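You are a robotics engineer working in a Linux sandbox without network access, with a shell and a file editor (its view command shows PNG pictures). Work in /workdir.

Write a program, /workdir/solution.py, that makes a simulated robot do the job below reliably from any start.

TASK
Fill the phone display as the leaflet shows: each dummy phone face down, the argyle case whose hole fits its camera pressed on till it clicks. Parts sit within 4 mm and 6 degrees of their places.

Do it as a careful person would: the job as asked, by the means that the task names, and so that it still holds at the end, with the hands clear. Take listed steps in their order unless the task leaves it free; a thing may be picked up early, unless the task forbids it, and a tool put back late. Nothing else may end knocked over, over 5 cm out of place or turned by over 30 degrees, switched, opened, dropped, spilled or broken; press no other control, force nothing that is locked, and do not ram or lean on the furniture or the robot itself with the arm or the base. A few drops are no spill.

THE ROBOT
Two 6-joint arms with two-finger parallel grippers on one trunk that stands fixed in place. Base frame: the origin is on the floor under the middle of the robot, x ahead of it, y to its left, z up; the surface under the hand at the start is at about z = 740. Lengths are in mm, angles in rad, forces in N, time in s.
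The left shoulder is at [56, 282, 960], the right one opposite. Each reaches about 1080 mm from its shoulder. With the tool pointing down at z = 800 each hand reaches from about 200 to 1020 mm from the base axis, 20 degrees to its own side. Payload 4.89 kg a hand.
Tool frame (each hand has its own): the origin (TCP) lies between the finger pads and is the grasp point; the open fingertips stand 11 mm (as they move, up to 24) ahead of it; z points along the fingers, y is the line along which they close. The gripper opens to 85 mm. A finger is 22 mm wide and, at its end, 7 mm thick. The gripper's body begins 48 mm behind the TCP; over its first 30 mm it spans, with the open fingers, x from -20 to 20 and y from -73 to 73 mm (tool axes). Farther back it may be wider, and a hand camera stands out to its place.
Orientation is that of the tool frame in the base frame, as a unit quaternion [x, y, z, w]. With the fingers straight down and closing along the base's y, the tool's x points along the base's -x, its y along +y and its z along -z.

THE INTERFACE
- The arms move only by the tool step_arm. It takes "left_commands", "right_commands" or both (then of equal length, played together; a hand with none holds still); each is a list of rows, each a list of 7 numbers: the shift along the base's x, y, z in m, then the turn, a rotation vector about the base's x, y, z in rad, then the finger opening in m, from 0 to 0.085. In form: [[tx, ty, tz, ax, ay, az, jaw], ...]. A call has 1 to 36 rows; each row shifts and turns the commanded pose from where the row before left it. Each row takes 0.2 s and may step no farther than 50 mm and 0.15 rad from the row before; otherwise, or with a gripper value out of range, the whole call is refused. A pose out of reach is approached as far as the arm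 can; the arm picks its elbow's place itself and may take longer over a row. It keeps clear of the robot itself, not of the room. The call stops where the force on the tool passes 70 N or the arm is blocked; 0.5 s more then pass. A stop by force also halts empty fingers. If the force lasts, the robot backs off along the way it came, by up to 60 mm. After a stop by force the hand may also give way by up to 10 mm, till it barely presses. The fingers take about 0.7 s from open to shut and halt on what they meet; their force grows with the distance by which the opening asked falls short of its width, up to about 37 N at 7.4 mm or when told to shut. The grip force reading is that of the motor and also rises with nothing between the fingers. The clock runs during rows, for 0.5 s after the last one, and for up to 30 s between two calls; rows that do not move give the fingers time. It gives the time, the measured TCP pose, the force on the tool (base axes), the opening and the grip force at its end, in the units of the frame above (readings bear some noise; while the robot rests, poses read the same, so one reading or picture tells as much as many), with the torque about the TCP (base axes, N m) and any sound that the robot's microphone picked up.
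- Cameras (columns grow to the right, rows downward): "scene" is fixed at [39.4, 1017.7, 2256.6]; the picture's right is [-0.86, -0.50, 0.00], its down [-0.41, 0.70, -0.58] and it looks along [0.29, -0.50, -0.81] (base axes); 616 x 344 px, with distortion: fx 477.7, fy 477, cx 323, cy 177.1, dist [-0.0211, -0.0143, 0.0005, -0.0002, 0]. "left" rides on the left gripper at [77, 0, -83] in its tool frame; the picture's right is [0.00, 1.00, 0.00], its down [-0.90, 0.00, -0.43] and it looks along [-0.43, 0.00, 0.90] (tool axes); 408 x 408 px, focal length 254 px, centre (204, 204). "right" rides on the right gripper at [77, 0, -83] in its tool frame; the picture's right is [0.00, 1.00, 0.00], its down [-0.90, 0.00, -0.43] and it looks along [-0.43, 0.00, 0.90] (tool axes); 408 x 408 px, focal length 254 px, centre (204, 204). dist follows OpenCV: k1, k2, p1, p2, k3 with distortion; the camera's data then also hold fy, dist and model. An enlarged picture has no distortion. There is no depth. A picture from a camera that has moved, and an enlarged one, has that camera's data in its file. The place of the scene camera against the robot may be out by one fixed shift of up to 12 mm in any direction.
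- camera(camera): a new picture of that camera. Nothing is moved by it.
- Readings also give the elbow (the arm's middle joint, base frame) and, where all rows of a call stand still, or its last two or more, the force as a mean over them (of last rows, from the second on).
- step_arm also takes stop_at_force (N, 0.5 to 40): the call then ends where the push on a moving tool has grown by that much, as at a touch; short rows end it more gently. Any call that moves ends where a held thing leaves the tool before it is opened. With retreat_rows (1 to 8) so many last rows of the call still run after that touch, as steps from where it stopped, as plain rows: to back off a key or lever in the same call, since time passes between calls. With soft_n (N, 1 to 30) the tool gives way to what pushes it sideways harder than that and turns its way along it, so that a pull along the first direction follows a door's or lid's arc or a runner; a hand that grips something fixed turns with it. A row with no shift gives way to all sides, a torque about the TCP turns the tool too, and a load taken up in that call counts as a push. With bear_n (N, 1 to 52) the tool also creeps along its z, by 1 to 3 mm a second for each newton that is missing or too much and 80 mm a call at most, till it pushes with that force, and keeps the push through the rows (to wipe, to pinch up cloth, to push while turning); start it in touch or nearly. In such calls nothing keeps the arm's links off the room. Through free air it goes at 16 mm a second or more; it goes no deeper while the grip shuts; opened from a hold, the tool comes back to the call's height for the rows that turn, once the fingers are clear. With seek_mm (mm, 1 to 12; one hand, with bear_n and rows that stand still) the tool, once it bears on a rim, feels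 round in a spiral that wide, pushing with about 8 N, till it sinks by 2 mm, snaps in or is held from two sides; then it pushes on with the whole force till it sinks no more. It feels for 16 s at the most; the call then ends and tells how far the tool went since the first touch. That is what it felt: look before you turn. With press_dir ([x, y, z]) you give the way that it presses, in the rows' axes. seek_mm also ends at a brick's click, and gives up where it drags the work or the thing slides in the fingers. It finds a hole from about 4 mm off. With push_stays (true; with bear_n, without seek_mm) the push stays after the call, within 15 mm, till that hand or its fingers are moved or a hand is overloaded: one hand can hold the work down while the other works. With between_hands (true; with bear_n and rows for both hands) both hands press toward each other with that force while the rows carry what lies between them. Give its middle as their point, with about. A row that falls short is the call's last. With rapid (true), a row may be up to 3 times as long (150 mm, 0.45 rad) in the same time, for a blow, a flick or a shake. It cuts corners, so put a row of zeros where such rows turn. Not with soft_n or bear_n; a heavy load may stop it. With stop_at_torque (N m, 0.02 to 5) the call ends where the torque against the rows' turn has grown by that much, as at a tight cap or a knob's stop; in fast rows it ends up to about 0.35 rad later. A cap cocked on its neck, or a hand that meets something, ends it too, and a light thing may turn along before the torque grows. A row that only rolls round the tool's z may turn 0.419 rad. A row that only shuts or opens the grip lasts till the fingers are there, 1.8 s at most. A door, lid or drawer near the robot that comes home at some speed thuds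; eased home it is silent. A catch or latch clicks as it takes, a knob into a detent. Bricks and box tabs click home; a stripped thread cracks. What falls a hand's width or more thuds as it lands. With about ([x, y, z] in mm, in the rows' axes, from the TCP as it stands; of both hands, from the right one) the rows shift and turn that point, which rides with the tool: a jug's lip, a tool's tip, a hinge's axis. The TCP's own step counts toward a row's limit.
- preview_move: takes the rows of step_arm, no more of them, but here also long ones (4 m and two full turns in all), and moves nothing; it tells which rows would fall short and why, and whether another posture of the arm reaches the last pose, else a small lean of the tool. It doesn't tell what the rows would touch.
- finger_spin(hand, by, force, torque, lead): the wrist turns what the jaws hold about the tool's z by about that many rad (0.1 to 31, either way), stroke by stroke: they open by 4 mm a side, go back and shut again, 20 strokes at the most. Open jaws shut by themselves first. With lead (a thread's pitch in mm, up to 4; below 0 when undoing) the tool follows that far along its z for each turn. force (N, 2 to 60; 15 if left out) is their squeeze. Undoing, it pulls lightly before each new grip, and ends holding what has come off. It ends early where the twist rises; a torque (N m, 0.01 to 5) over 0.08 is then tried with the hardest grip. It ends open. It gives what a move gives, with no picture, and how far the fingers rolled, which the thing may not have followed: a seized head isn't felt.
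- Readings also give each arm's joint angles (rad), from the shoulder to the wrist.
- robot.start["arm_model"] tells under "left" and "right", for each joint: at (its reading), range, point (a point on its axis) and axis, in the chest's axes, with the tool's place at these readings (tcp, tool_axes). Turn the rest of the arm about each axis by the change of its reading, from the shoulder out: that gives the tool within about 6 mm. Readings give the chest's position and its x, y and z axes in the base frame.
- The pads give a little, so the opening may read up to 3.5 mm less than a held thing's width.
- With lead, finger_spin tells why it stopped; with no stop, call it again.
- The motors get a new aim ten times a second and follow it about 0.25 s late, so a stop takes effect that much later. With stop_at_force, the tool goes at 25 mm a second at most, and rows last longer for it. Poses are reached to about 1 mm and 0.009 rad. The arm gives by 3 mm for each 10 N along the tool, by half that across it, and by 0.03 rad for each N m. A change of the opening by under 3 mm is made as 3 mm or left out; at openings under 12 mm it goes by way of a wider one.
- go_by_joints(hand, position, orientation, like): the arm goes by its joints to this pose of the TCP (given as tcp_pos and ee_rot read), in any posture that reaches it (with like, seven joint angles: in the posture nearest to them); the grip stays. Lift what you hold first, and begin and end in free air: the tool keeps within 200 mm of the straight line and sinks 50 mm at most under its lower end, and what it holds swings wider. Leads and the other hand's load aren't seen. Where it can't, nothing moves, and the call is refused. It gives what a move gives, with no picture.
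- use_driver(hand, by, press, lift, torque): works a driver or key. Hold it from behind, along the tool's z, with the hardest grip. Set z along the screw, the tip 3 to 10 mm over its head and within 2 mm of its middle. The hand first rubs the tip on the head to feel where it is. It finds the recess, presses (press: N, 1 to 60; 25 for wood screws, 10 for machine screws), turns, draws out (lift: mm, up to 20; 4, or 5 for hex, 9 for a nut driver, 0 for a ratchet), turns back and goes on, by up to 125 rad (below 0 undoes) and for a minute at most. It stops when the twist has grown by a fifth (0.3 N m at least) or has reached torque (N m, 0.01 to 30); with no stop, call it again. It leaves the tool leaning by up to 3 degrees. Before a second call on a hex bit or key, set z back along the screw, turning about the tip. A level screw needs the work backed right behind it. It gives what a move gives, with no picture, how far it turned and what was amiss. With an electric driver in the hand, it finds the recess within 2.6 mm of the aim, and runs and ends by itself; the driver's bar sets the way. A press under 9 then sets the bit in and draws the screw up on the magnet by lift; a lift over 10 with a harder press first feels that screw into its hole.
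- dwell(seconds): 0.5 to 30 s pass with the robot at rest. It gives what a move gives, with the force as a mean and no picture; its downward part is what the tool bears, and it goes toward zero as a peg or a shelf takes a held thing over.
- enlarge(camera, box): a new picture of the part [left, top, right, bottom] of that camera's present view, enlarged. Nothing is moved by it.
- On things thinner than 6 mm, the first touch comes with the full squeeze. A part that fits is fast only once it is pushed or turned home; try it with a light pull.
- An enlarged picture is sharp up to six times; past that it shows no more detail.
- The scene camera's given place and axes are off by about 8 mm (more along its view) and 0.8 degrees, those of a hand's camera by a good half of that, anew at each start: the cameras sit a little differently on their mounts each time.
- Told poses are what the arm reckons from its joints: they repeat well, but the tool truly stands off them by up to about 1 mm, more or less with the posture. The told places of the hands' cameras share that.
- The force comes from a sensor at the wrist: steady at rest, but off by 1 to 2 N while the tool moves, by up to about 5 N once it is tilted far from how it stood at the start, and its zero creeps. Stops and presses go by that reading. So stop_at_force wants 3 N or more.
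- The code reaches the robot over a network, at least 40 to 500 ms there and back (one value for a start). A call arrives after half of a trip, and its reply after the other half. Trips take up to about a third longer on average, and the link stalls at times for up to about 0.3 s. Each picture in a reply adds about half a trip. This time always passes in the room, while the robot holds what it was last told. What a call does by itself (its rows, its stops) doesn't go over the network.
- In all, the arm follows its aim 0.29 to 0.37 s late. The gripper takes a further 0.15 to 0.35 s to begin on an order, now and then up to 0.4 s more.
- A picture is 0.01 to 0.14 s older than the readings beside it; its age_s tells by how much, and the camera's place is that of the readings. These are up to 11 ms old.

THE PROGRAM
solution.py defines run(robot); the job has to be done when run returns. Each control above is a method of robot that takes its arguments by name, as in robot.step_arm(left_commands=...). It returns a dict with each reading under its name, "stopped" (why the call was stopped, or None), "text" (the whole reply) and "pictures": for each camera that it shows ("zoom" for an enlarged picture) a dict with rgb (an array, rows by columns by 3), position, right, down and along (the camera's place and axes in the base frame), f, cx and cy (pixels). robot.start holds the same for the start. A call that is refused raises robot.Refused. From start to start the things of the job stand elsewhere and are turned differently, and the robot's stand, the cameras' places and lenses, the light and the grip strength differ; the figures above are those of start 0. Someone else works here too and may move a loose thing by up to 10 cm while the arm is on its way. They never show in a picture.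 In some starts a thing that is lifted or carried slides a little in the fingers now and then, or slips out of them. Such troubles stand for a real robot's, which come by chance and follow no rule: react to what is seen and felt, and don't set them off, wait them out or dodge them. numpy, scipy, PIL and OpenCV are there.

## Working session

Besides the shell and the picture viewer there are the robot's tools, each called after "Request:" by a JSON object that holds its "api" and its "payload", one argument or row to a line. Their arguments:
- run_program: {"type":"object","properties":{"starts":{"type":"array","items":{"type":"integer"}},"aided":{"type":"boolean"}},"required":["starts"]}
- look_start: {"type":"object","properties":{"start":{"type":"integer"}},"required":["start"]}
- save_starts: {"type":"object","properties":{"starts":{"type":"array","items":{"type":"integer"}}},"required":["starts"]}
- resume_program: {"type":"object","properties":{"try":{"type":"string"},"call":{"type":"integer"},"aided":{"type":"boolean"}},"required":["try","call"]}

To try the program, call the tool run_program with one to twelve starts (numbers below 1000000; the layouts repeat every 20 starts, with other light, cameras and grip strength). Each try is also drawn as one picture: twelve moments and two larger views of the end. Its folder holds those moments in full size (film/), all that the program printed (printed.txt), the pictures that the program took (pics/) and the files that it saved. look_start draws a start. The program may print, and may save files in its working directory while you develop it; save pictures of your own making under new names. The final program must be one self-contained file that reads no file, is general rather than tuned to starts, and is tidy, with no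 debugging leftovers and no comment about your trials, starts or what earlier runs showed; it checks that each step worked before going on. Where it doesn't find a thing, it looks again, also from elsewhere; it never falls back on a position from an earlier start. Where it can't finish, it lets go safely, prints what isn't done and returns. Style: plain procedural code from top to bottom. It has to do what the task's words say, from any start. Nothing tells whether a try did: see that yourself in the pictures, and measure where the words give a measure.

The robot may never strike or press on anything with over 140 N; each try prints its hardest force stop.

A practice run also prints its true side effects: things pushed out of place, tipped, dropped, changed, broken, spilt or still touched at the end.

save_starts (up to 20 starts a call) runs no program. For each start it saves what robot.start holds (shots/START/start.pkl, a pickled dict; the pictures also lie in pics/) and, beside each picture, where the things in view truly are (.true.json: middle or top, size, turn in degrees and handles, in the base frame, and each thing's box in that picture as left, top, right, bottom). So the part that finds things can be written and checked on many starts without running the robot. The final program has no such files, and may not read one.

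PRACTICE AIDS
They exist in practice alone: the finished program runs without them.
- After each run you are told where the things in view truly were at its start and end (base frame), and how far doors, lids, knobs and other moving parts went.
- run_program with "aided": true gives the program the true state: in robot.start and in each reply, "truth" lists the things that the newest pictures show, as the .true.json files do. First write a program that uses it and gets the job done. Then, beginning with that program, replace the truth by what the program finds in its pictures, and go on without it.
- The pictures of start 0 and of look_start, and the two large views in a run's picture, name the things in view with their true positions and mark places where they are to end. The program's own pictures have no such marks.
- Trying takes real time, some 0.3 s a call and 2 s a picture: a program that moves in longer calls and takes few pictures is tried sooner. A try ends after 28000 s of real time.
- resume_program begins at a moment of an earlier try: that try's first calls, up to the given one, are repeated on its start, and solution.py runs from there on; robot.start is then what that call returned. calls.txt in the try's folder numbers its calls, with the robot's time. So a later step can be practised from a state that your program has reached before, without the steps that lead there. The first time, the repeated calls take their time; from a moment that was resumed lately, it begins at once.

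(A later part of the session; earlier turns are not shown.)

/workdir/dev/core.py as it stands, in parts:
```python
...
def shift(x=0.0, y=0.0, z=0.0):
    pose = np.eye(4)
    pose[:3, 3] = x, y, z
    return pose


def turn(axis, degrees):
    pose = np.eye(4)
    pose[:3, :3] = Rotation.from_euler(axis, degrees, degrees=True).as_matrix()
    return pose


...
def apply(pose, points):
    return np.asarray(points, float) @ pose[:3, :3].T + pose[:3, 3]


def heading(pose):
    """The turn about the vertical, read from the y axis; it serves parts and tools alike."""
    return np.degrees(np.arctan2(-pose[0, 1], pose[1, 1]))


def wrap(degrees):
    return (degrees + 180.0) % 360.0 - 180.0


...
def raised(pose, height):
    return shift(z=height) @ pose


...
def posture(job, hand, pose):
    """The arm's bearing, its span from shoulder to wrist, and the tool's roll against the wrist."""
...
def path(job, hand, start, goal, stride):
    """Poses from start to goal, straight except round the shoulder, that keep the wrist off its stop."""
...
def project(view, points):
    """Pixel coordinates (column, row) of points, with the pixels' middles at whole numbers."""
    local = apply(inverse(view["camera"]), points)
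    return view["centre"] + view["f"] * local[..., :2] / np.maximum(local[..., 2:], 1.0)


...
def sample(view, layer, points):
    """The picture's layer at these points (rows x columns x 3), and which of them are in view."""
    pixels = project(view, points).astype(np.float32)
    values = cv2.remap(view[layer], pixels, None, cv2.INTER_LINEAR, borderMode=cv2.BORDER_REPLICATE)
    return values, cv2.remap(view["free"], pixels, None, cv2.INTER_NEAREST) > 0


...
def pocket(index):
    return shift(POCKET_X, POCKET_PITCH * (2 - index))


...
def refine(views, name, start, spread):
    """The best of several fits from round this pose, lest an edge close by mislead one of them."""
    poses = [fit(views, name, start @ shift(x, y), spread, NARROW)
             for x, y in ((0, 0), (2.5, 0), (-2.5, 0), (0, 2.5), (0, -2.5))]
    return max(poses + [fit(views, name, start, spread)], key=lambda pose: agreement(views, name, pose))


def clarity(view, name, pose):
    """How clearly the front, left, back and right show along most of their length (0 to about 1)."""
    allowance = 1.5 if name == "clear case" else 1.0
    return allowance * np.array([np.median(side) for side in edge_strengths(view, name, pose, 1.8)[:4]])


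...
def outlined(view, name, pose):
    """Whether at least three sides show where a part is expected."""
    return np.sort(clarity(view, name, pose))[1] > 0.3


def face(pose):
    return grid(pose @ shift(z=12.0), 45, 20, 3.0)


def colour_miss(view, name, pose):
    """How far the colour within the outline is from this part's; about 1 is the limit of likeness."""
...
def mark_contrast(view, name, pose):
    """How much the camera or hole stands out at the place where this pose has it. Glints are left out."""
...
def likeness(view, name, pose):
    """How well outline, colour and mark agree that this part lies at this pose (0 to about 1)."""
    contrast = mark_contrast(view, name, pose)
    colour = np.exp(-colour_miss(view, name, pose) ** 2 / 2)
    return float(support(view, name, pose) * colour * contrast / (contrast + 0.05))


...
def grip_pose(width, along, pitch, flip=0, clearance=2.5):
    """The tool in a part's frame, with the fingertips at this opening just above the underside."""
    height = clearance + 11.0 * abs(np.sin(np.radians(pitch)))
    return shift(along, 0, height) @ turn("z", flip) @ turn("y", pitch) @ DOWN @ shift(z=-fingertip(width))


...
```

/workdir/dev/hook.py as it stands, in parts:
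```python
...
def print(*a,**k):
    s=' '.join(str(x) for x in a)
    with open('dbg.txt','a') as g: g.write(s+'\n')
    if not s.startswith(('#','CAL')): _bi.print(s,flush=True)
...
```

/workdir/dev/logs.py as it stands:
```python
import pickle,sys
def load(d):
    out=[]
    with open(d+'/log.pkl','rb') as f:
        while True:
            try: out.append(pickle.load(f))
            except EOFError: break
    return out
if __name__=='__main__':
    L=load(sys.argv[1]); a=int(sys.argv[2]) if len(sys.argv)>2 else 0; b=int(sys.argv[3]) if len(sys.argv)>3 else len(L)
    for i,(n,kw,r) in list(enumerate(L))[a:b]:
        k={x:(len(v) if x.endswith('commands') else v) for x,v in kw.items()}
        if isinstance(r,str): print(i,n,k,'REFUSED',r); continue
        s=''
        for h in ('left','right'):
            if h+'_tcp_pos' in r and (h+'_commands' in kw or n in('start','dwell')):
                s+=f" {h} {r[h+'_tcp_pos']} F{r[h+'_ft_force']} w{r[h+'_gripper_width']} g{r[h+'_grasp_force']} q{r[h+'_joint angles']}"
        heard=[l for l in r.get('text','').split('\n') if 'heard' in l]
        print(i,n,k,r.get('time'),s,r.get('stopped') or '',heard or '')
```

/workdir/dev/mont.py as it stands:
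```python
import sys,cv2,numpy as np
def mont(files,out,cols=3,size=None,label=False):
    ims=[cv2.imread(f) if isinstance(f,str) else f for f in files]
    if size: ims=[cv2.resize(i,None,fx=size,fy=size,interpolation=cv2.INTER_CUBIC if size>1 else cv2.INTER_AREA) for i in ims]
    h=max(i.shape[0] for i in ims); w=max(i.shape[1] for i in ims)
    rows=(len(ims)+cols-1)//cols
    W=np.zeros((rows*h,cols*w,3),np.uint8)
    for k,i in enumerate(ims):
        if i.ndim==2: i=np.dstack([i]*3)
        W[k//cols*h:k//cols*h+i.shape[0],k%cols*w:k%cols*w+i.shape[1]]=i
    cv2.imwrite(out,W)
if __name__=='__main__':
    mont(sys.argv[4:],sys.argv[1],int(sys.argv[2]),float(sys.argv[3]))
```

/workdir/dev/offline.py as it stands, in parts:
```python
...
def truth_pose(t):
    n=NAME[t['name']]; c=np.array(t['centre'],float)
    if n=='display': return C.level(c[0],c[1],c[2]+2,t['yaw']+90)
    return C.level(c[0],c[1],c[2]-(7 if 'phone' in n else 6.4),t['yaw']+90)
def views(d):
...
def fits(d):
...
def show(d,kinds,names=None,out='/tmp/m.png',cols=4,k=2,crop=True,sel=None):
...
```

```bash
cd /workdir && sed -n 1,32p runs/033_start175973/dbg.txt | cut -c1-200; echo; grep -n "red phone" runs/033_start175973/dbg.txt | cut -c1-200 | head -24; echo; grep -n "blue case" runs/033_start243899/dbg.txt | cut -c1-200
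```

```text
CAL left [-1.11  5.68  5.64 -0.21 -0.08 -0.27] [472.87 164.76 757.18] 0.09823864876114707
CAL right [ 3.36 -1.14 11.11  0.13 -0.34 -0.22] [473.36 164.1  757.97] -0.14996188267788088
#43 survey  blue case    (240.3 -285.7 738.2) h3.0 s1.9 err(-1.8 -1.9 -7.3) dh0.0 T7 
#43 survey  red phone    (328.3 372.7 747.4) h1.7 s0.5 err(0.3 -0.3 -0.6) dh-0.3 T0 
#43 survey  pink case    (303.0 118.8 747.6) h-0.9 s1.3 err(-0.2 -0.2 0.1) dh1.1 T0 
#43 survey  white phone  (302.9 296.8 747.8) h3.1 s0.4 err(-0.1 -0.2 -0.2) dh0.1 T0 
#43 survey  purple case  (303.0 -139.7 748.3) h-0.8 s0.5 err(-0.1 -0.6 0.8) dh0.2 T0 
#43 survey  green phone  (303.6 469.1 749.6) h-3.1 s0.6 err(0.6 0.1 1.6) dh-0.1 T0 
#43 survey  grey case    (303.5 -52.8 750.4) h2.8 s0.5 err(0.6 0.2 2.9) dh-0.2 T0 
#43 survey  black phone  (303.6 211.1 748.9) h-2.2 s1.4 err(0.5 0.2 0.9) dh-0.2 T0 
#43 survey  gold phone   (331.5 609.3 741.1) h87.2 s0.9 err(-0.5 -0.6 -5.9) dh0.2 T8 
#43 survey  clear case   (302.4 32.2 746.7) h2.0 s1.9 err(-0.9 -0.8 -0.9) dh-0.0 T0 
#51 inspect white phone  (302.8 296.8 747.2) h3.1 s0.1 err(-0.2 -0.2 -0.8) dh0.1 T0 rel(0.1 0.1 0.6 0.2 -0.1 -0.0) 0.63 0.50 0.54
#55 confirm white phone  (303.0 296.8 747.1) h3.1 s0.2 err(0.0 -0.2 -0.9) dh0.1 T0 rel(0.2 -0.0 -0.1 0.0 0.1 -0.0) 0.57 0.65 0.38 0.81
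#55 way     white phone  (480.8 334.1 758.0) h-0.1 s0.0 rel(16.0 0.0 22.6 0.0 180.0 0.0) 9.71 left [21. 26.] True
#61 grip    white phone  (302.9 296.1 798.7) h3.1 s0.3 err(-0.1 0.1 -0.3) dh0.1 T0 rel(-0.3 -0.2 0.9 -0.1 0.4 0.2) 0.57 0.40 [0.33 0.69 0.52 0.48]
#63 grip    white phone  (480.6 334.5 797.9) h-0.4 s0.1 err(-0.3 0.5 -0.1) dh-0.4 T0 rel(-0.3 0.5 -0.1 0.0 0.2 -0.2) 0.54 0.46 [0.42 0.61 0.48 0.49]
#63 display display      (473.1 165.0 757.4) h0.1 s0.0 err(0.1 -0.0 0.2) dh0.1 T0 
#65 grip    white phone  (479.9 334.3 768.3) h0.1 s0.2 err(-0.0 -0.7 -0.7) dh0.1 T0 rel(0.1 -0.3 0.2 0.1 0.0 -0.0) 0.49 0.39 [0.71 0.51 0.32 0.41]
white phone: the display is not where it was
#68 laid    white phone  (303.0 296.3 747.6) h3.1 s0.2 rel(0.2 -0.5 0.4 -0.1 0.0 0.0) 
#86 inspect white phone  (302.9 296.2 747.1) h3.2 s0.2 err(-0.1 -0.8 -0.9) dh0.2 T0 rel(0.1 -0.1 0.7 -0.1 0.1 0.0) 0.63 0.49 0.54
#90 confirm white phone  (303.2 296.3 747.2) h3.3 s0.3 err(0.3 -0.7 -0.8) dh0.3 T0 rel(0.3 0.1 0.1 0.0 0.1 0.0) 0.58 0.65 0.36 0.83
#90 way     white phone  (479.3 334.9 757.0) h0.1 s0.0 rel(16.0 0.0 22.6 0.0 180.0 0.0) 9.52 left [22. 26.] True
#96 grip    white phone  (302.5 295.6 798.1) h3.3 s0.2 err(-0.4 -0.4 0.1) dh0.3 T0 rel(-0.3 0.1 0.5 -0.1 0.2 -0.1) 0.57 0.34 [0.25 0.7  0.51 0.51]
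#98 grip    white phone  (479.2 334.9 797.9) h-0.4 s0.5 err(0.2 -0.1 -0.1) dh-0.4 T0 rel(-0.1 -0.2 -0.2 0.0 0.1 -0.1) 0.54 0.45 [0.41 0.6  0.49 0.48]
#98 display display      (473.1 164.5 757.3) h0.1 s0.0 err(0.1 -0.5 0.0) dh0.1 T0 
#100 grip    white phone  (480.1 334.9 768.5) h0.2 s0.3 err(0.1 -0.1 -0.5) dh0.2 T0 rel(0.1 0.2 -0.1 0.0 -0.1 0.1) 0.55 0.31 [0.7  0.47 0.23 0.45]
white phone: the display is not where it was
#103 laid    white phone  (302.7 296.6 747.7) h3.2 s0.4 rel(-0.2 0.4 0.6 0.1 0.0 -0.1) 
#121 inspect white phone  (302.7 296.5 747.6) h3.1 s0.0 err(-0.3 -0.5 -0.4) dh0.1 T0 rel(-0.0 0.0 0.3 0.2 -0.2 -0.0) 0.63 0.51 0.55
#125 confirm white phone  (303.0 296.4 747.3) h3.1 s0.1 err(-0.0 -0.6 -0.7) dh0.1 T0 rel(0.2 -0.2 -0.3 -0.0 0.1 -0.1) 0.58 0.65 0.37 0.85

4:#43 survey  red phone    (328.3 372.7 747.4) h1.7 s0.5 err(0.3 -0.3 -0.6) dh-0.3 T0 
115:#426 inspect red phone    (328.0 372.6 746.8) h1.7 s0.0 err(-0.0 -0.4 -1.2) dh-0.3 T0 rel(0.2 -0.0 0.5 0.3 0.1 -0.0) 0.78 0.74 0.59
116:#430 confirm red phone    (328.2 372.5 746.8) h1.8 s0.1 err(0.2 -0.5 -1.2) dh-0.2 T0 rel(0.2 -0.1 -0.0 -0.0 0.1 0.1) 0.79 0.84 0.28 2.99
117:#430 way     red phone    (479.8 -5.3 757.2) h0.0 s0.0 rel(16.0 0.0 22.6 0.0 180.0 0.0) 9.87 left [26. 20.] True
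118:#436 grip    red phone    (327.7 373.7 797.7) h2.2 s0.5 err(-0.2 -0.3 -1.3) dh0.2 T0 rel(-0.0 -0.1 0.1 -0.1 0.4 0.5) 0.82 0.83 [0.86 0.86 0.84 0.81]
119:#438 grip    red phone    (479.7 -5.7 797.4) h0.1 s0.5 err(0.7 -0.6 -1.6) dh0.1 T0 rel(0.1 -0.1 -0.2 -0.1 0.3 0.1) 0.81 0.83 [0.85 0.84 0.83 0.85]
121:#440 grip    red phone    (479.9 -5.1 768.5) h0.1 s0.1 err(0.9 -0.1 -1.5) dh0.1 T1 rel(0.2 0.1 0.0 -0.1 0.2 -0.1) 0.80 0.82 [0.82 0.82 0.82 0.85]
122:red phone: the display is not where it was
123:#443 laid    red phone    (327.7 372.2 747.4) h1.9 s0.2 rel(-0.3 -0.4 0.6 -0.0 0.2 0.2) 
124:#461 inspect red phone    (327.3 372.4 747.1) h1.8 s0.0 err(0.3 -0.6 -0.9) dh-0.2 T0 rel(-0.1 0.1 0.0 0.4 -0.2 -0.1) 0.79 0.73 0.58
125:#465 confirm red phone    (327.7 372.4 746.8) h1.8 s0.2 err(0.7 -0.6 -1.2) dh-0.2 T0 rel(0.4 0.0 -0.3 -0.0 0.2 0.0) 0.80 0.84 0.26 3.00
126:#465 way     red phone    (479.8 -5.4 757.1) h0.1 s0.0 rel(16.0 0.0 22.6 0.0 180.0 0.0) 10.00 left [26. 20.] True
127:#471 grip    red phone    (327.7 373.9 797.7) h2.1 s0.4 err(-0.2 -0.1 -1.3) dh0.1 T0 rel(0.7 0.2 -0.0 -0.1 0.2 0.3) 0.81 0.83 [0.85 0.86 0.84 0.81]
128:#473 grip    red phone    (479.7 -6.1 797.7) h-0.0 s0.2 err(-0.2 -0.1 -1.3) dh-0.0 T0 rel(-0.1 -0.4 -0.0 -0.1 0.2 0.0) 0.82 0.84 [0.84 0.84 0.83 0.85]
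130:#475 grip    red phone    (479.9 -5.1 767.9) h-0.1 s0.2 err(-0.1 -0.1 -1.1) dh-0.1 T1 rel(-0.1 0.0 0.0 -0.1 0.2 -0.0) 0.81 0.83 [0.83 0.83 0.82 0.85]
131:red phone: the display is not where it was
132:#478 laid    red phone    (327.6 372.5 747.6) h1.9 s0.2 rel(0.3 0.2 0.4 -0.1 -0.1 0.1) 
133:#496 inspect red phone    (327.3 372.5 746.9) h1.8 s0.1 err(0.3 -0.5 -1.1) dh-0.2 T0 rel(0.0 0.0 0.5 0.4 0.0 -0.1) 0.78 0.74 0.59
134:#500 confirm red phone    (327.6 372.6 746.8) h1.8 s0.2 err(0.6 -0.4 -1.2) dh-0.2 T0 rel(0.2 0.1 -0.1 -0.0 0.1 0.0) 0.80 0.84 0.27 3.04
135:#500 way     red phone    (479.7 -5.4 757.2) h0.1 s0.0 rel(16.0 0.0 22.6 0.0 180.0 0.0) 9.98 left [26. 20.] True
136:#506 grip    red phone    (326.8 373.4 797.7) h2.1 s0.3 err(0.9 -0.6 -1.3) dh0.1 T0 rel(-0.4 -0.1 -0.3 -0.0 0.1 0.5) 0.91 0.83 [0.85 0.86 0.85 0.81]
137:#508 grip    red phone    (479.4 -5.5 797.7) h0.1 s0.2 err(0.4 0.4 -1.3) dh0.1 T1 rel(-0.3 0.3 -0.0 -0.1 0.1 -0.1) 0.82 0.83 [0.85 0.84 0.82 0.85]
139:#510 grip    red phone    (479.6 -5.3 767.9) h0.0 s0.4 err(0.6 -0.3 -1.1) dh0.0 T1 rel(0.4 -0.2 -0.1 -0.0 0.2 -0.0) 0.81 0.82 [0.82 0.83 0.82 0.85]
140:red phone: the display is not where it was

3:#42 survey  blue case    (568.8 -315.7 747.9) h84.4 s1.1 err(-0.2 0.1 0.4) dh0.4 T0 
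80:#264 inspect blue case    (568.6 -315.6 748.3) h84.5 s0.3 err(-0.4 0.3 0.8) dh0.5 T0 rel(-1.2 -3.3 -5.6 6.4 0.3 0.4) 0.00 0.00 0.67
81:#275 inspect blue case    (568.5 -315.4 748.5) h84.7 s0.1 err(-0.5 0.6 1.0) dh0.7 T0 rel(-1.6 -3.6 -6.6 6.3 0.3 0.1) 0.00 0.00 0.77
82:#286 inspect blue case    (568.6 -315.9 748.2) h84.5 s0.1 err(-0.4 0.1 0.7) dh0.5 T0 rel(-0.7 -2.6 -3.4 8.1 0.7 0.1) 0.00 0.00 0.55
83:blue case: it could not be made out
85:#302 inspect blue case    (568.5 -315.7 748.5) h84.6 s0.2 err(-0.5 0.3 1.0) dh0.6 T0 rel(-1.3 -3.5 -5.8 6.5 0.3 0.2) 0.00 0.00 0.68
86:#313 inspect blue case    (568.4 -315.8 748.5) h84.7 s1.0 err(-0.6 0.1 1.0) dh0.7 T0 rel(-1.5 -3.5 -6.3 6.6 1.2 0.1) 0.00 0.00 0.61
87:#324 inspect blue case    (568.4 -315.6 748.3) h84.5 s0.1 err(-0.6 0.4 0.8) dh0.5 T0 rel(-1.3 -3.2 -4.9 5.9 0.3 0.3) 0.00 0.00 0.61
88:blue case: it could not be made out
90:#350 inspect blue case    (568.5 -315.7 748.4) h84.6 s0.7 err(-0.6 0.2 0.9) dh0.6 T0 rel(-1.0 -3.2 -5.3 6.8 1.1 0.1) 0.00 0.00 0.55
91:#361 inspect blue case    (571.0 -317.1 742.5) h84.9 s0.1 err(2.0 -1.1 -5.0) dh0.9 T0 rel(-0.2 -0.9 -0.6 6.6 0.2 -0.0) 0.00 0.40 0.00
92:#372 inspect blue case    (568.5 -315.7 748.3) h84.4 s0.1 err(-0.5 0.3 0.8) dh0.4 T0 rel(-1.0 -2.9 -4.2 6.6 0.2 0.4) 0.00 0.00 0.72
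93:blue case: it could not be made out
95:#398 inspect blue case    (568.4 -315.7 748.4) h84.6 s0.4 err(-0.6 0.2 0.9) dh0.6 T0 rel(-1.2 -2.9 -4.9 6.9 0.6 0.3) 0.00 0.00 0.51
96:#408 inspect blue case    (568.5 -315.6 748.3) h84.6 s0.1 err(-0.5 0.4 0.8) dh0.6 T0 rel(-1.1 -3.4 -5.7 7.0 0.4 0.1) 0.00 0.00 0.79
97:#419 inspect blue case    (568.5 -315.7 748.1) h84.5 s0.0 err(-0.5 0.3 0.6) dh0.5 T0 rel(-0.7 -2.4 -3.2 8.1 0.6 0.2) 0.00 0.00 0.68
98:blue case: it could not be made out
100:#445 inspect blue case    (568.4 -315.7 748.4) h84.6 s0.4 err(-0.6 0.2 0.9) dh0.6 T0 rel(-1.3 -3.0 -5.4 6.7 0.5 0.3) 0.00 0.00 0.59
101:#456 inspect blue case    (568.4 -315.5 748.4) h84.6 s0.2 err(-0.6 0.4 0.9) dh0.6 T0 rel(-1.4 -3.4 -6.4 6.4 0.2 0.4) 0.00 0.00 0.74
102:#467 inspect blue case    (568.5 -315.8 748.6) h84.7 s1.2 err(-0.4 0.1 1.1) dh0.7 T0 rel(-0.9 -2.7 -4.0 6.5 1.0 0.1) 0.00 0.00 0.46
103:blue case: it could not be made out
105:#493 inspect blue case    (568.5 -315.5 748.4) h84.7 s0.1 err(-0.5 0.5 0.9) dh0.7 T0 rel(-1.3 -3.3 -5.7 5.8 0.3 0.2) 0.00 0.00 0.78
106:#504 inspect blue case    (568.5 -315.6 748.4) h84.7 s0.4 err(-0.5 0.3 0.9) dh0.7 T0 rel(-1.4 -3.5 -6.2 6.4 0.5 0.2) 0.00 0.00 0.78
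107:#515 inspect blue case    (570.0 -316.3 745.8) h84.9 s0.1 err(1.0 -0.3 -1.7) dh0.9 T0 rel(-0.7 -1.6 -2.4 6.0 0.2 -0.1) 0.60 0.75 0.00
108:#521 confirm blue case    (568.7 -314.1 745.3) h84.8 s0.2 err(-0.2 1.9 -2.2) dh0.8 T0 rel(2.0 1.4 -0.4 0.0 0.1 -0.1) 0.82 0.84 0.14 2.32
109:#521 way     blue case    (779.5 200.0 757.3) h0.6 s0.0 rel(-0.0 0.0 21.7 0.0 180.0 0.0) 8.48 left [26. 26.] True
110:#527 grip    blue case    (569.6 -315.8 798.6) h85.2 s0.6 err(-0.4 0.1 -0.9) dh0.2 T0 rel(0.6 0.8 0.5 0.0 -0.3 0.4) 0.81 0.77 [0.85 0.88 0.72 0.87]
111:#529 grip    blue case    (779.6 199.4 792.3) h0.7 s0.8 err(1.6 0.3 -1.2) dh0.7 T0 rel(1.3 -0.7 -5.4 0.3 0.5 -0.0) 0.75 0.83 [0.81 0.88 0.83 0.87]
113:#531 grip    blue case    (780.4 200.6 777.9) h0.7 s0.2 err(2.4 0.6 -1.6) dh0.7 T1 rel(0.3 0.3 -0.2 0.1 -0.1 0.0) 0.83 0.72 [0.65 0.87 0.84 0.87]
115:#533 laid    blue case    (779.7 199.8 763.7) h0.1 s0.1 rel(0.0 -0.5 6.4 -0.1 -0.0 -0.5) 
116:#538 pocket  blue case    (777.8 199.4 757.2) h0.0 s0.0 err(-0.2 0.4 -1.3) dh0.0 T1 rel(-2.2 -0.4 -0.2 0.0 -0.0 -0.4) 0.70 0.85 0.59 3.50
117:#545 pressed blue case    (782.5 199.8 793.1) h0.3 s0.4 True
155:#677 pocket  blue case    (780.5 199.7 756.4) h0.5 s0.0 err(0.5 0.7 -1.1) dh0.5 T0 rel(0.4 -0.5 -0.8 0.0 -0.0 0.1) 0.69 0.83 0.58 3.47
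```

```bash
cd /workdir && cat > /tmp/a.py <<'E'
import sys; sys.path.insert(0,'/workdir/dev')
from offline import *
d='runs/033_start243899'
show(d,['inspect'],['blue case'],sel=[264,515],cols=3,k=1,crop=False)
for r in fits(d):
    if r['kind']=='inspect' and r['n'] in (264,515):
        for v in r['views']:
            print(r['n'],C.clarity(v,r['name'],r['pose']).round(2),round(C.colour_miss(v,r['name'],r['pose']),2),round(C.mark_contrast(v,r['name'],r['pose']),2), v['camera'][:3,3].round(), v['mat'].round(2))
E
python /tmp/a.py
```

```text
264 [0.64 0.   0.86 0.88] 0.07 3.06 [ 504. -313.  943.] [ 5.1  -0.12  0.11]
264 [0.73 0.   0.86 0.88] 0.13 3.19 [ 541. -244.  946.] [ 5.14 -0.11  0.11]
264 [0.9  0.89 0.59 0.86] 0.15 2.6 [ 572. -390.  947.] [ 5.29 -0.14  0.14]
515 [0.74 0.5  0.87 0.88] 0.06 3.44 [ 512. -312.  923.] [ 5.09 -0.12  0.11]
515 [0.73 0.81 0.82 0.88] 0.11 3.34 [ 544. -245.  926.] [ 5.21 -0.12  0.11]
515 [0.79 0.49 0.   0.26] 0.13 1.9 [ 571. -392.  928.] [ 5.25 -0.14  0.14]
```

View /tmp/m.png

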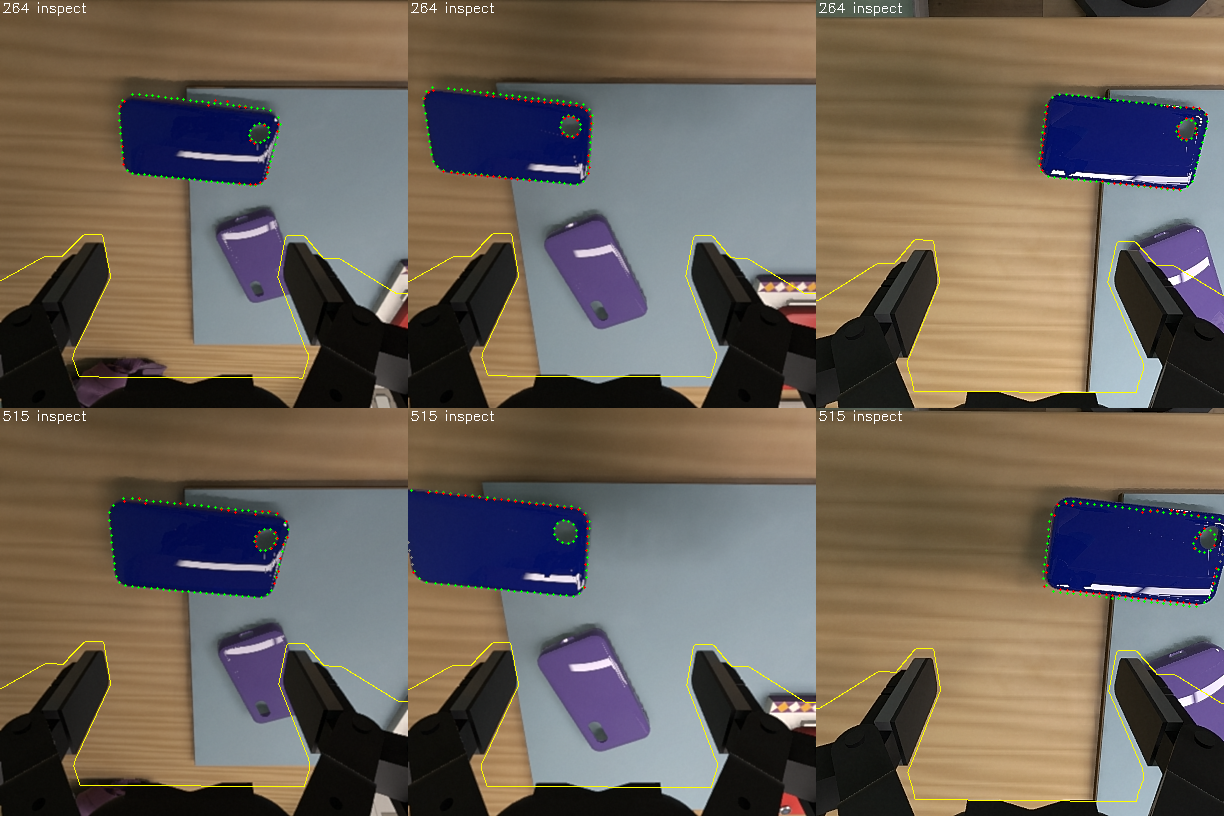

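```bash
cd /workdir && grep CAL runs/033_start243899/dbg.txt; grep -v "blue case" runs/033_start243899/dbg.txt | grep "inspect\|confirm\| way " | cut -c1-170; cat > /tmp/a.py <<'E'
import sys; sys.path.insert(0,'/workdir/dev')
from offline import *
d='runs/033_start243899'
job,V,T=views(d)
for v in V:
    for n,t in v['now'].items():
        if n in('blue case','purple case') and 30<v['call']<300 or n=='blue case' and 500<v['call']<525:
            p=truth_pose(t)
            if C.sample(v,'tones',C.face(p))[1].mean()<.9: continue
            q=C.refine([v],n,p,(5,5,.01,.01,.01,5))
            print(v['call'],v['hand'],n,(q[:3,3]-p[:3,3]).round(1),round(C.heading(q)-C.heading(p),1),v['camera'][:3,3].round(),np.round(C.posture(job,v['hand'],v['tool'])),C.clarity(v,n,q).round(2))
E
python /tmp/a.py; python dev/logs.py runs/033_start243899 254 266 | cut -c1-250
```

```text
CAL left [ 3.38  2.94 -2.55 -0.17  0.32 -0.41] [773.61 115.38 757.31] 0.46829402181582663
CAL right [-2.96  0.39 -1.42 -0.11  0.07 -0.46] [771.34 115.61 758.69] 0.5351031792153191
#50 inspect white phone  (603.1 247.0 747.5) h3.5 s0.1 err(0.1 -0.0 -0.5) dh0.5 T0 rel(0.0 0.1 0.2 0.6 -0.3 0.0) 0.65 0.48 0.56
#54 confirm white phone  (602.7 247.1 747.7) h3.4 s0.0 err(-0.3 0.1 -0.3) dh0.4 T0 rel(-0.3 0.2 0.2 0.0 -0.0 -0.0) 0.57 0.63 0.29 0.89
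#54 way     white phone  (776.8 285.7 758.7) h0.5 s0.0 rel(-0.0 0.0 22.6 0.0 180.0 0.0) 0.00 left [26. 26.] True
#79 inspect gold phone   (593.9 618.8 739.8) h36.5 s0.0 err(-0.1 -0.2 -0.2) dh0.5 T0 rel(0.1 -0.2 -0.1 -0.0 0.0 -0.0) 0.57 0.49 0.58
#84 confirm gold phone   (593.6 618.9 739.5) h36.3 s0.0 err(-0.4 -0.1 -0.5) dh0.3 T0 rel(-0.2 0.3 -0.2 0.0 -0.0 -0.2) 0.58 0.61 0.24 2.10
#84 way     gold phone   (780.5 200.1 757.5) h0.5 s0.0 rel(-0.0 0.0 22.6 0.0 180.0 0.0) 0.00 left [26. 26.] True
#111 inspect black phone  (603.2 161.1 747.3) h-1.6 s0.2 err(0.2 0.1 -0.7) dh0.4 T0 rel(-0.1 -0.3 0.1 0.3 -0.4 -0.1) 0.66 0.62 0.63
#115 confirm black phone  (603.2 161.3 747.1) h-1.6 s0.3 err(0.3 0.3 -0.9) dh0.4 T0 rel(0.0 0.1 -0.3 -0.0 0.1 0.0) 0.62 0.73 0.48 0.83
#115 way     black phone  (780.3 115.0 757.1) h0.4 s0.0 rel(-0.0 0.0 22.6 0.0 180.0 0.0) 0.00 left [26. 26.] True
#142 inspect green phone  (603.2 419.0 747.3) h-2.6 s0.1 err(0.3 0.0 -0.7) dh0.4 T0 rel(0.0 -0.1 0.8 -0.2 -0.0 -0.1) 0.61 0.65 0.55
#146 confirm green phone  (603.2 419.5 747.2) h-2.6 s0.2 err(0.3 0.5 -0.8) dh0.4 T0 rel(-0.0 0.5 -0.1 -0.0 0.1 0.0) 0.61 0.69 0.44 1.36
#146 way     green phone  (780.5 30.0 757.2) h0.4 s0.0 rel(-0.0 0.0 22.6 0.0 180.0 0.0) 0.00 left [26. 26.] True
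#174 inspect red phone    (602.9 333.0 747.4) h1.4 s0.1 err(-0.1 -0.0 -0.6) dh0.4 T0 rel(-0.1 0.0 0.1 0.1 -0.2 -0.0) 0.77 0.74 0.65
#178 confirm red phone    (603.3 333.3 747.2) h1.4 s0.2 err(0.3 0.3 -0.8) dh0.4 T0 rel(0.4 0.4 -0.3 -0.0 0.1 0.0) 0.77 0.83 0.35 2.99
#178 way     red phone    (780.6 -55.1 757.1) h0.4 s0.0 rel(-0.0 0.0 22.6 0.0 180.0 0.0) 0.00 left [26. 26.] True
#207 inspect grey case    (603.2 -103.2 746.9) h3.5 s0.1 err(0.2 -0.2 -0.6) dh0.5 T0 rel(-0.1 0.3 0.1 0.2 -0.2 -0.1) 0.59 0.55 0.47
#211 confirm grey case    (604.0 -103.9 747.0) h2.5 s0.1 err(5.0 52.1 -0.5) dh-3.5 T0 rel(0.8 -0.8 0.0 -0.0 -0.0 -1.1) 0.00 0.04 2.17 0.01
#223 inspect grey case    (595.5 -200.0 748.0) h8.4 s0.1 err(0.5 -0.0 0.5) dh0.4 T0 rel(0.1 -0.2 -0.2 -1.5 -0.6 0.3) 0.49 0.46 0.36
#227 confirm grey case    (595.9 -199.5 747.1) h8.3 s0.1 err(0.9 0.5 -0.4) dh0.3 T0 rel(0.4 0.5 -0.9 0.0 0.1 -0.1) 0.57 0.68 0.17 0.27
#227 way     grey case    (780.3 285.1 757.4) h0.6 s0.0 rel(-0.0 0.0 21.7 0.0 180.0 0.0) 2.94 left [26. 26.] True
#557 inspect pink case    (603.2 68.9 747.4) h-1.6 s0.1 err(0.2 -0.1 -0.1) dh0.4 T0 rel(0.1 -0.1 -0.0 -0.9 0.9 -0.0) 0.77 0.74 0.73
#561 confirm pink case    (603.8 69.2 747.3) h-1.6 s0.2 err(0.8 0.3 -0.2) dh0.4 T0 rel(0.6 0.4 -0.1 0.0 0.1 -0.1) 0.71 0.74 0.16 1.52
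#561 way     pink case    (779.6 114.7 757.1) h0.3 s0.0 rel(-0.0 0.0 21.7 0.0 180.0 0.0) 0.00 left [26. 26.] True
#599 inspect purple case  (691.8 -253.7 749.3) h24.3 s0.2 err(-0.2 0.3 1.8) dh0.3 T0 rel(-0.1 -0.4 -0.6 0.0 0.1 -0.0) 0.69 0.63 0.60
#603 confirm purple case  (692.8 -252.9 748.8) h24.2 s0.2 err(0.8 1.1 1.3) dh0.2 T0 rel(1.3 0.3 -0.5 0.0 0.1 -0.1) 0.61 0.64 0.09 1.13
#603 way     purple case  (779.8 29.9 757.2) h0.3 s0.0 rel(-0.0 0.0 21.7 0.0 180.0 0.0) 0.00 right [26. 26.] True
#640 inspect clear case   (602.6 -16.7 748.6) h2.5 s0.0 err(-0.4 0.3 1.1) dh0.5 T0 rel(-0.8 -0.2 0.1 0.1 -0.7 0.3) 0.60 0.59 0.55
#644 confirm clear case   (603.2 -16.5 748.9) h2.7 s0.1 err(0.2 0.5 1.4) dh0.7 T0 rel(0.5 0.2 0.2 0.0 0.1 0.3) 0.54 0.68 0.07 0.19
#644 way     clear case   (779.3 -54.9 758.6) h0.5 s0.0 rel(-0.0 0.0 21.7 0.0 180.0 0.0) 0.00 right [26. 26.] True
40 right blue case [-0.3  0.2 -0. ] 0.8 [ 634. -289. 1142.] [  0. 679.  -0.] [0.76 0.89 0.9  0.82]
40 right purple case [-0.3  1.4 -0. ] 0.5 [ 634. -289. 1142.] [  0. 679.  -0.] [0.78 0.7  0.71 0.73]
42 right purple case [1.4 0.7 0. ] 0.3 [ 632.  -20. 1142.] [ 21. 764. -20.] [0.77 0.78 0.73 0.76]
223 left blue case [ 0.3 -0.1 -0. ] 0.6 [ 531. -267.  943.] [-44. 771.  43.] [0.72 0.   0.87 0.88]
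223 left purple case [0.3 1.  0. ] 0.2 [ 531. -267.  943.] [-44. 771.  43.] [0.72 0.68 0.59 0.73]
259 left blue case [-0.   0.4 -0. ] 0.6 [ 504. -313.  943.] [-47. 793.  47.] [0.7  0.   0.87 0.88]
259 left purple case [0.4 1.4 0. ] 0.1 [ 504. -313.  943.] [-47. 793.  47.] [0.54 0.7  0.63 0.72]
261 left blue case [ 1.2  0.  -0. ] 1.3 [ 541. -244.  946.] [-41. 778.  41.] [0.78 0.83 0.87 0.7 ]
261 left purple case [0.2 1.2 0. ] 0.3 [ 541. -244.  946.] [-41. 778.  41.] [0.73 0.69 0.6  0.73]
264 right blue case [-0.7  1.5 -0. ] 0.9 [ 572. -390.  947.] [ -9. 533.   9.] [0.89 0.89 0.87 0.87]
267 right blue case [-0.1  0.5 -0. ] 0.8 [ 571. -320. 1046.] [ -3. 575.   3.] [0.89 0.89 0.89 0.84]
267 right purple case [ 0.5  2.1 -0. ] 0.1 [ 571. -320. 1046.] [ -3. 575.   3.] [0.77 0.75 0.66 0.73]
270 left blue case [-0.   0.2 -0. ] 0.6 [ 496. -313.  966.] [-47. 793.  47.] [0.6  0.   0.87 0.88]
270 left purple case [ 0.  1. -0.] 0.2 [ 496. -313.  966.] [-47. 793.  47.] [0.71 0.71 0.63 0.72]
272 left blue case [ 1.4 -0.  -0. ] 1.4 [ 537. -244.  970.] [-41. 780.  41.] [0.81 0.83 0.87 0.74]
272 left purple case [-0.  1. -0.] 0.2 [ 537. -244.  970.] [-41. 780.  41.] [0.74 0.7  0.49 0.73]
275 right blue case [-0.6  1.4 -0. ] 0.9 [ 572. -390.  971.] [ -9. 539.   9.] [0.89 0.89 0.87 0.85]
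277 right blue case [0.1 0.6 0. ] 0.8 [ 572. -320. 1044.] [ -3. 574.   3.] [0.89 0.89 0.89 0.83]
277 right purple case [ 1.2  2.3 -0. ] 0.2 [ 572. -320. 1044.] [ -3. 574.   3.] [0.73 0.75 0.69 0.73]
280 left blue case [-0.  -0.1 -0. ] 0.5 [ 511. -313.  922.] [-47. 792.  47.] [0.77 0.   0.87 0.88]
282 left blue case [ 1.1 -0.7 -0. ] 0.8 [ 545. -244.  928.] [-41. 777.  41.] [0.77 0.83 0.77 0.82]
282 left purple case [0.5 1.  0. ] 0.2 [ 545. -244.  928.] [-41. 777.  41.] [0.71 0.69 0.55 0.73]
286 right blue case [-0.8  1.6 -0. ] 0.8 [ 573. -390.  929.] [ -9. 529.   9.] [0.87 0.89 0.87 0.88]
289 right blue case [ 0.2  0.6 -0. ] 0.9 [ 570. -321. 1047.] [ -3. 574.   3.] [0.89 0.89 0.89 0.83]
289 right purple case [ 0.7  2.2 -0. ] 0.1 [ 570. -321. 1047.] [ -3. 574.   3.] [0.77 0.74 0.66 0.73]
297 left blue case [ 0.   0.2 -0. ] 0.5 [ 505. -313.  942.] [-47. 794.  47.] [0.67 0.   0.87 0.88]
297 left purple case [ 0.3  1.2 -0. ] 0.1 [ 505. -313.  942.] [-47. 794.  47.] [0.62 0.7  0.63 0.72]
299 left blue case [ 1.2 -0.3 -0. ] 1.3 [ 542. -244.  946.] [-41. 778.  41.] [0.78 0.83 0.87 0.75]
299 left purple case [ 0.1  0.9 -0. ] 0.2 [ 542. -244.  946.] [-41. 778.  41.] [0.72 0.69 0.6  0.73]
501 left blue case [ 1.2 -0.2 -0. ] 1.4 [ 537. -245.  970.] [-41. 781.  41.] [0.79 0.83 0.87 0.74]
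504 right blue case [-0.8  1.1 -0. ] 0.9 [ 573. -390.  972.] [ -9. 542.   9.] [0.89 0.89 0.87 0.85]
506 right blue case [0.  0.5 0. ] 0.9 [ 571. -320. 1046.] [ -3. 575.   3.] [0.89 0.89 0.89 0.83]
509 left blue case [ 0.   0.2 -0. ] 0.6 [ 512. -312.  923.] [-47. 793.  46.] [0.75 0.   0.87 0.88]
511 left blue case [ 1.  -0.1 -0. ] 1.0 [ 544. -245.  926.] [-41. 776.  41.] [0.71 0.81 0.   0.81]
515 right blue case [-0.9  1.7 -0. ] 0.9 [ 571. -392.  928.] [ -9. 527.  10.] [0.86 0.89 0.87 0.88]
521 left blue case [-0.7 -0.5 -0. ] 0.9 [ 560. -391.  899.] [-47. 791. 131.] [0.87 0.8  0.56 0.86]
254 step_arm {'left_commands': 6} 428.0  left [815.7, 200.0, 828.9] F[0.3, 0.7, -0.2] w85.1 g0.1 q[0.105, 0.993, 0.0, 0.85, 1.607, 1.545, 0.103]  
255 camera {'camera': 'left'} None   
256 preview_move {'left_commands': 24} None   
257 step_arm {'left_commands': 2} 430.5  left [815.9, 200.3, 849.5] F[0.9, 0.6, -1.2] w85.1 g0.1 q[0.105, 0.976, 0.0, 0.827, 1.569, 1.545, 0.103]  
258 step_arm {'left_commands': 16} 434.6  left [589.5, -315.9, 865.1] F[1.2, 1.1, -0.5] w85.1 g0.0 q[0.822, 1.161, 0.0, 0.49, 1.73, 1.655, 0.819]  
259 camera {'camera': 'left'} None   
260 step_arm {'left_commands': 3} 437.1  left [611.8, -247.1, 854.2] F[0.8, 0.5, -0.4] w85.1 g0.2 q[0.714, 1.091, 0.0, 0.621, 1.667, 1.534, 0.714]  
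261 camera {'camera': 'left'} None   
262 step_arm {'left_commands': 21} 442.5  left [399.7, 330.2, 1349.9] F[1.3, 0.9, -0.6] w85.1 g0.0 q[-0.154, -0.354, 0.0, 1.351, 1.169, 1.543, -0.159]  
263 step_arm {'right_commands': 16} 446.6  right [628.3, -386.6, 845.8] F[0.0, -0.1, 0.6] w85.1 g0.1 q[-0.164, 0.483, 0.0, 1.723, 1.976, 1.606, -0.157]  
264 camera {'camera': 'right'} None   
265 step_arm {'right_commands': 2} 448.8  right [628.5, -386.4, 849.7] F[-0.6, -0.6, -0.9] w85.1 g0.0 q[-0.164, 0.476, 0.0, 1.719, 1.967, 1.606, -0.157]  
```

```bash
cd /workdir && cat > /tmp/a.py <<'E'
import sys; sys.path.insert(0,'/workdir/dev')
from offline import *
from mont import mont
d='runs/033_start243899'
job,V,T=views(d)
I=[]
for v in V:
    if v['call'] in (259,261):
        p=truth_pose(v['now']['blue case'])
        px=C.project(v,C.apply(p,[[0,29,6]]))[0].astype(int)
        x0,y0=px[0]-60,px[1]-22;k=9
        im=cv2.resize(v['rgb'].astype(np.uint8)[y0:y0+44,x0:x0+130,::-1],None,fx=k,fy=k,interpolation=cv2.INTER_CUBIC)
        for z,col in((0.3,(0,255,0)),(11,(0,0,255))):
            for x in range(-45,46,15):
                q=C.project(v,C.apply(p,[[x,29,z]]))[0]
                cv2.circle(im,tuple(((q-[x0,y0]+.5)*k).astype(int)),3,col,-1)
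        I.append(im)
mont(I,'/tmp/m.png',1)
E
python /tmp/a.py; ls -d runs/*/ | wc -l; ls runs/*/fits.pkl | wc -l; ls runs/*/fits.pkl | cut -d/ -f2 | cut -d_ -f1 | uniq -c | tr '\n' ' '; df -h /workdir | tail -1; nproc
```

```text
94
33
      1 012       1 013       1 014       1 015       1 016       3 017       2 018       2 019       4 020       5 021       5 022       1 023       1 024       1 025       1 030       3 033 /dev/vda        252G  9.0G   73G  11% /
2
```

View /tmp/m.png

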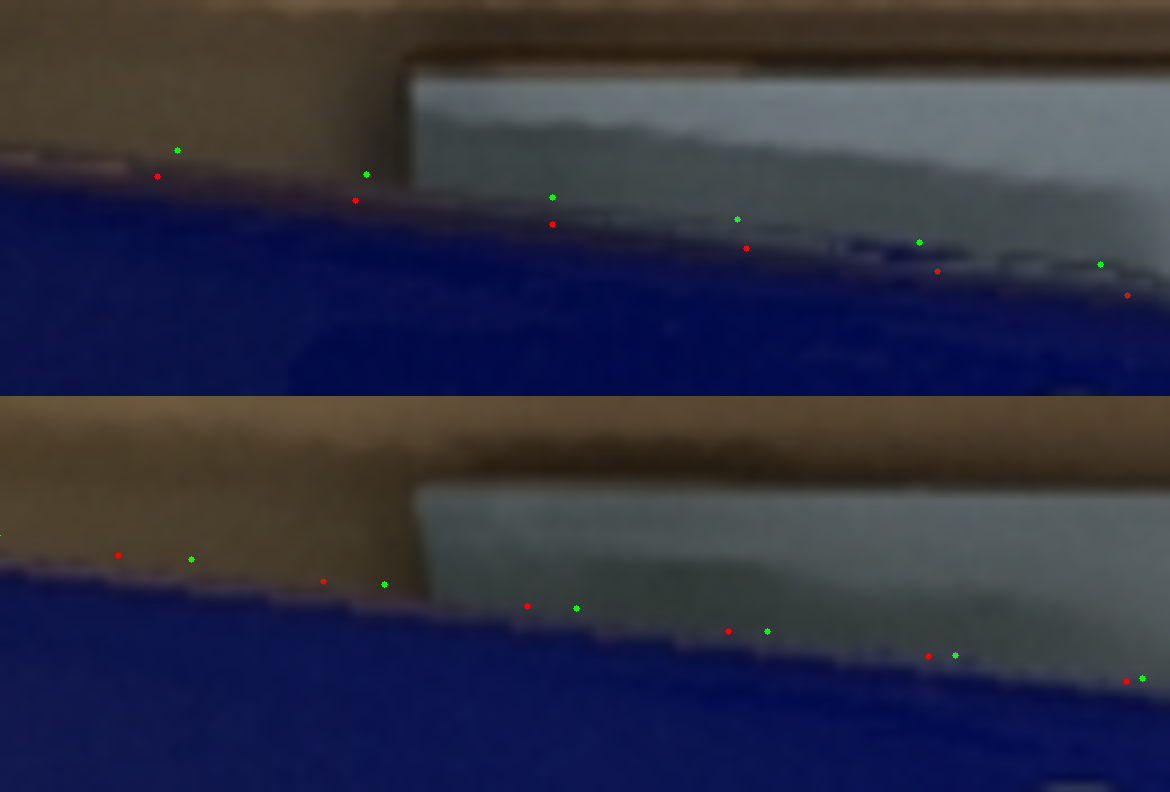

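```bash
cd /workdir && cat > /tmp/a.py <<'E'
import sys; sys.path.insert(0,'/workdir/dev')
from offline import *
import glob,collections
rng=np.random.default_rng(0)
cnt=collections.Counter()
def rules(views,n,p):
    L=[C.likeness(v,n,p) for v in views]; O=[bool(C.outlined(v,n,p)) for v in views]
    return np.median(L)>0.8*C.LIKE_ENOUGH, max(L)>0.8*C.LIKE_ENOUGH and sum(O)>=2, max(L)>0.8*C.LIKE_ENOUGH and all(O),L,O
for d in sorted(glob.glob('runs/0[123]*/fits.pkl')):
    d=d[:-9]
    try: F=fits(d)
    except Exception as e: print(d,e); continue
    for r in F:
        if r['kind']!='inspect' or len(r['views'])!=3: continue
        a,b,c,L,O=rules(r['views'],r['name'],r['pose'])
        t=r['truth']; err=None
        if t:
            err=C.apply(r['pose'],[0,0,6.7])-t['centre']; dh=C.wrap(C.heading(r['pose'])-t['yaw']-90)
            good=abs(err).max()<3 and abs(dh)<2.5
        else: good=None
        cnt[('good' if good else 'bad' if good is not None else '?',bool(a),bool(b),bool(c))]+=1
        if (not(a and b and c) or good==False) and '243899' not in d: print(d,r['n'],r['name'],np.round(L,2),O,None if err is None else (err.round(1),round(dh,1)))
        for k,off in (('x4',C.shift(4)),('y3',C.shift(0,3)),('z6',C.shift(0,0,6)),('z-6',C.shift(0,0,-6)),('yaw4',C.turn('z',4))):
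            a,b,c,_,_=rules(r['views'],r['name'],r['pose']@off); cnt[(k,'n')]+=1; cnt[(k,'old')]+=int(a); cnt[(k,'two')]+=int(b); cnt[(k,'all')]+=int(c)
for k,v in sorted(cnt.items(),key=str): print(k,v)
E
time python /tmp/a.py
cat > /tmp/b.py <<'E'
import sys; sys.path.insert(0,'/workdir/dev')
import core as C, numpy as np
# top row of the band's outer edge for every allowed grip, at both hover heights
R=np.eye(4); R[:3,:3]=np.array([[0,1,0],[-.9026,0,-.4305],[-.4305,0,.9026]]).T; R[:3,3]=C.CAMERA_IN_TOOL
for along in (-16,0,16):
  for pitch in (-20,-10,0,10,20):
    s=''
    for h in (41,20,11):
        cam=C.raised(C.pocket(0),h)@C.grip_pose(54,along,pitch)@R
        v=dict(camera=cam,f=254.,centre=np.array([203.5,203.5]))
        s+=f"  h{h}: {C.project(v,[[-74,170,0]])[0][1]:5.0f} {C.project(v,[[-60,170,0]])[0][1]:5.0f} tail {C.project(v,[[-50,170,h+12]])[0][1]:5.0f}"
    print(along,pitch,s)
E
python /tmp/b.py
```

```text
runs/016_start9 227 grey case [0.1  0.09 0.12] [False, False, False] (array([181.5, 190.4,  10.5]), np.float64(-170.9))
runs/017_start3 444 grey case [0.22 0.22 0.18] [True, True, True] (array([-2.8, -0.2, -0.7]), np.float64(0.1))
runs/017_start3 502 grey case [0.1  0.09 0.26] [True, True, True] (array([-1.7, -0.4, -1. ]), np.float64(-0.1))
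runs/021_start27 85 white phone [0.03 0.04 0.01] [False, False, False] (array([ 51.3,  24.5, -15.5]), np.float64(-179.2))
runs/021_start27 427 clear case [0.   0.   0.01] [True, True, True] (array([ 41.3, -21.5, -10.7]), np.float64(-10.4))
runs/022_start34 124 gold phone [0. 0. 0.] [False, True, False] (array([ 35.2, -73.7,  -2. ]), np.float64(-15.9))
runs/023_start26 96 gold phone [0.01 0.01 0.01] [False, False, False] (array([-22.3, -53.9,  -0.2]), np.float64(3.3))
runs/024_start28 71 white phone [0.02 0.02 0.01] [False, False, False] (array([ 48.7,  13.9, -17.5]), np.float64(0.1))
runs/033_start187294 72 white phone [0.05 0.02 0.  ] [False, False, False] (array([ 45.5,  12.4, -21.8]), np.float64(-5.6))
runs/033_start187294 193 green phone [0. 0. 0.] [False, True, False] (array([ 20.9, -35.8,   0.9]), np.float64(176.1))
('bad', False, False, False) 8
('bad', False, True, False) 1
('good', False, False, False) 1
('good', False, True, True) 17
('good', True, True, False) 1
('good', True, True, True) 410
('x4', 'all') 19
('x4', 'n') 438
('x4', 'old') 18
('x4', 'two') 34
('y3', 'all') 46
('y3', 'n') 438
('y3', 'old') 34
('y3', 'two') 57
('yaw4', 'all') 361
('yaw4', 'n') 438
('yaw4', 'old') 404
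('yaw4', 'two') 393
('z-6', 'all') 55
('z-6', 'n') 438
('z-6', 'old') 67
('z-6', 'two') 116
('z6', 'all') 63
('z6', 'n') 438
('z6', 'old') 20
('z6', 'two') 150
-16 -20   h41:    82   112 tail   205  h20:   102   135 tail   205  h11:   113   146 tail   205
-16 -10   h41:    94   122 tail   193  h20:   105   137 tail   193  h11:   111   144 tail   193
-16 0   h41:   107   133 tail   184  h20:   111   141 tail   184  h11:   113   145 tail   184
-16 10   h41:   121   145 tail   174  h20:   119   146 tail   174  h11:   118   147 tail   174
-16 20   h41:   136   158 tail   171  h20:   130   155 tail   171  h11:   127   153 tail   171
0 -20   h41:    40    77 tail   170  h20:    56    97 tail   170  h11:    65   108 tail   170
0 -10   h41:    57    89 tail   154  h20:    62   100 tail   154  h11:    66   106 tail   154
0 0   h41:    74   103 tail   143  h20:    72   106 tail   143  h11:    71   108 tail   143
0 10   h41:    92   117 tail   135  h20:    86   115 tail   135  h11:    82   114 tail   135
0 20   h41:   111   133 tail   135  h20:   102   127 tail   135  h11:    96   123 tail   135
16 -20   h41:   -12    34 tail   124  h20:    -4    49 tail   124  h11:     1    58 tail   124
16 -10   h41:    13    51 tail   106  h20:    11    57 tail   106  h11:    10    59 tail   106
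16 0   h41:    37    69 tail    95  h20:    29    67 tail    95  h11:    24    66 tail    95
16 10   h41:    62    88 tail    93  h20:    50    81 tail    93  h11:    44    77 tail    93
16 20   h41:    86   108 tail    98  h20:    72    98 tail    98  h11:    65    93 tail    98
real	1m5.695s
user	1m1.316s
sys	0m4.248s
```

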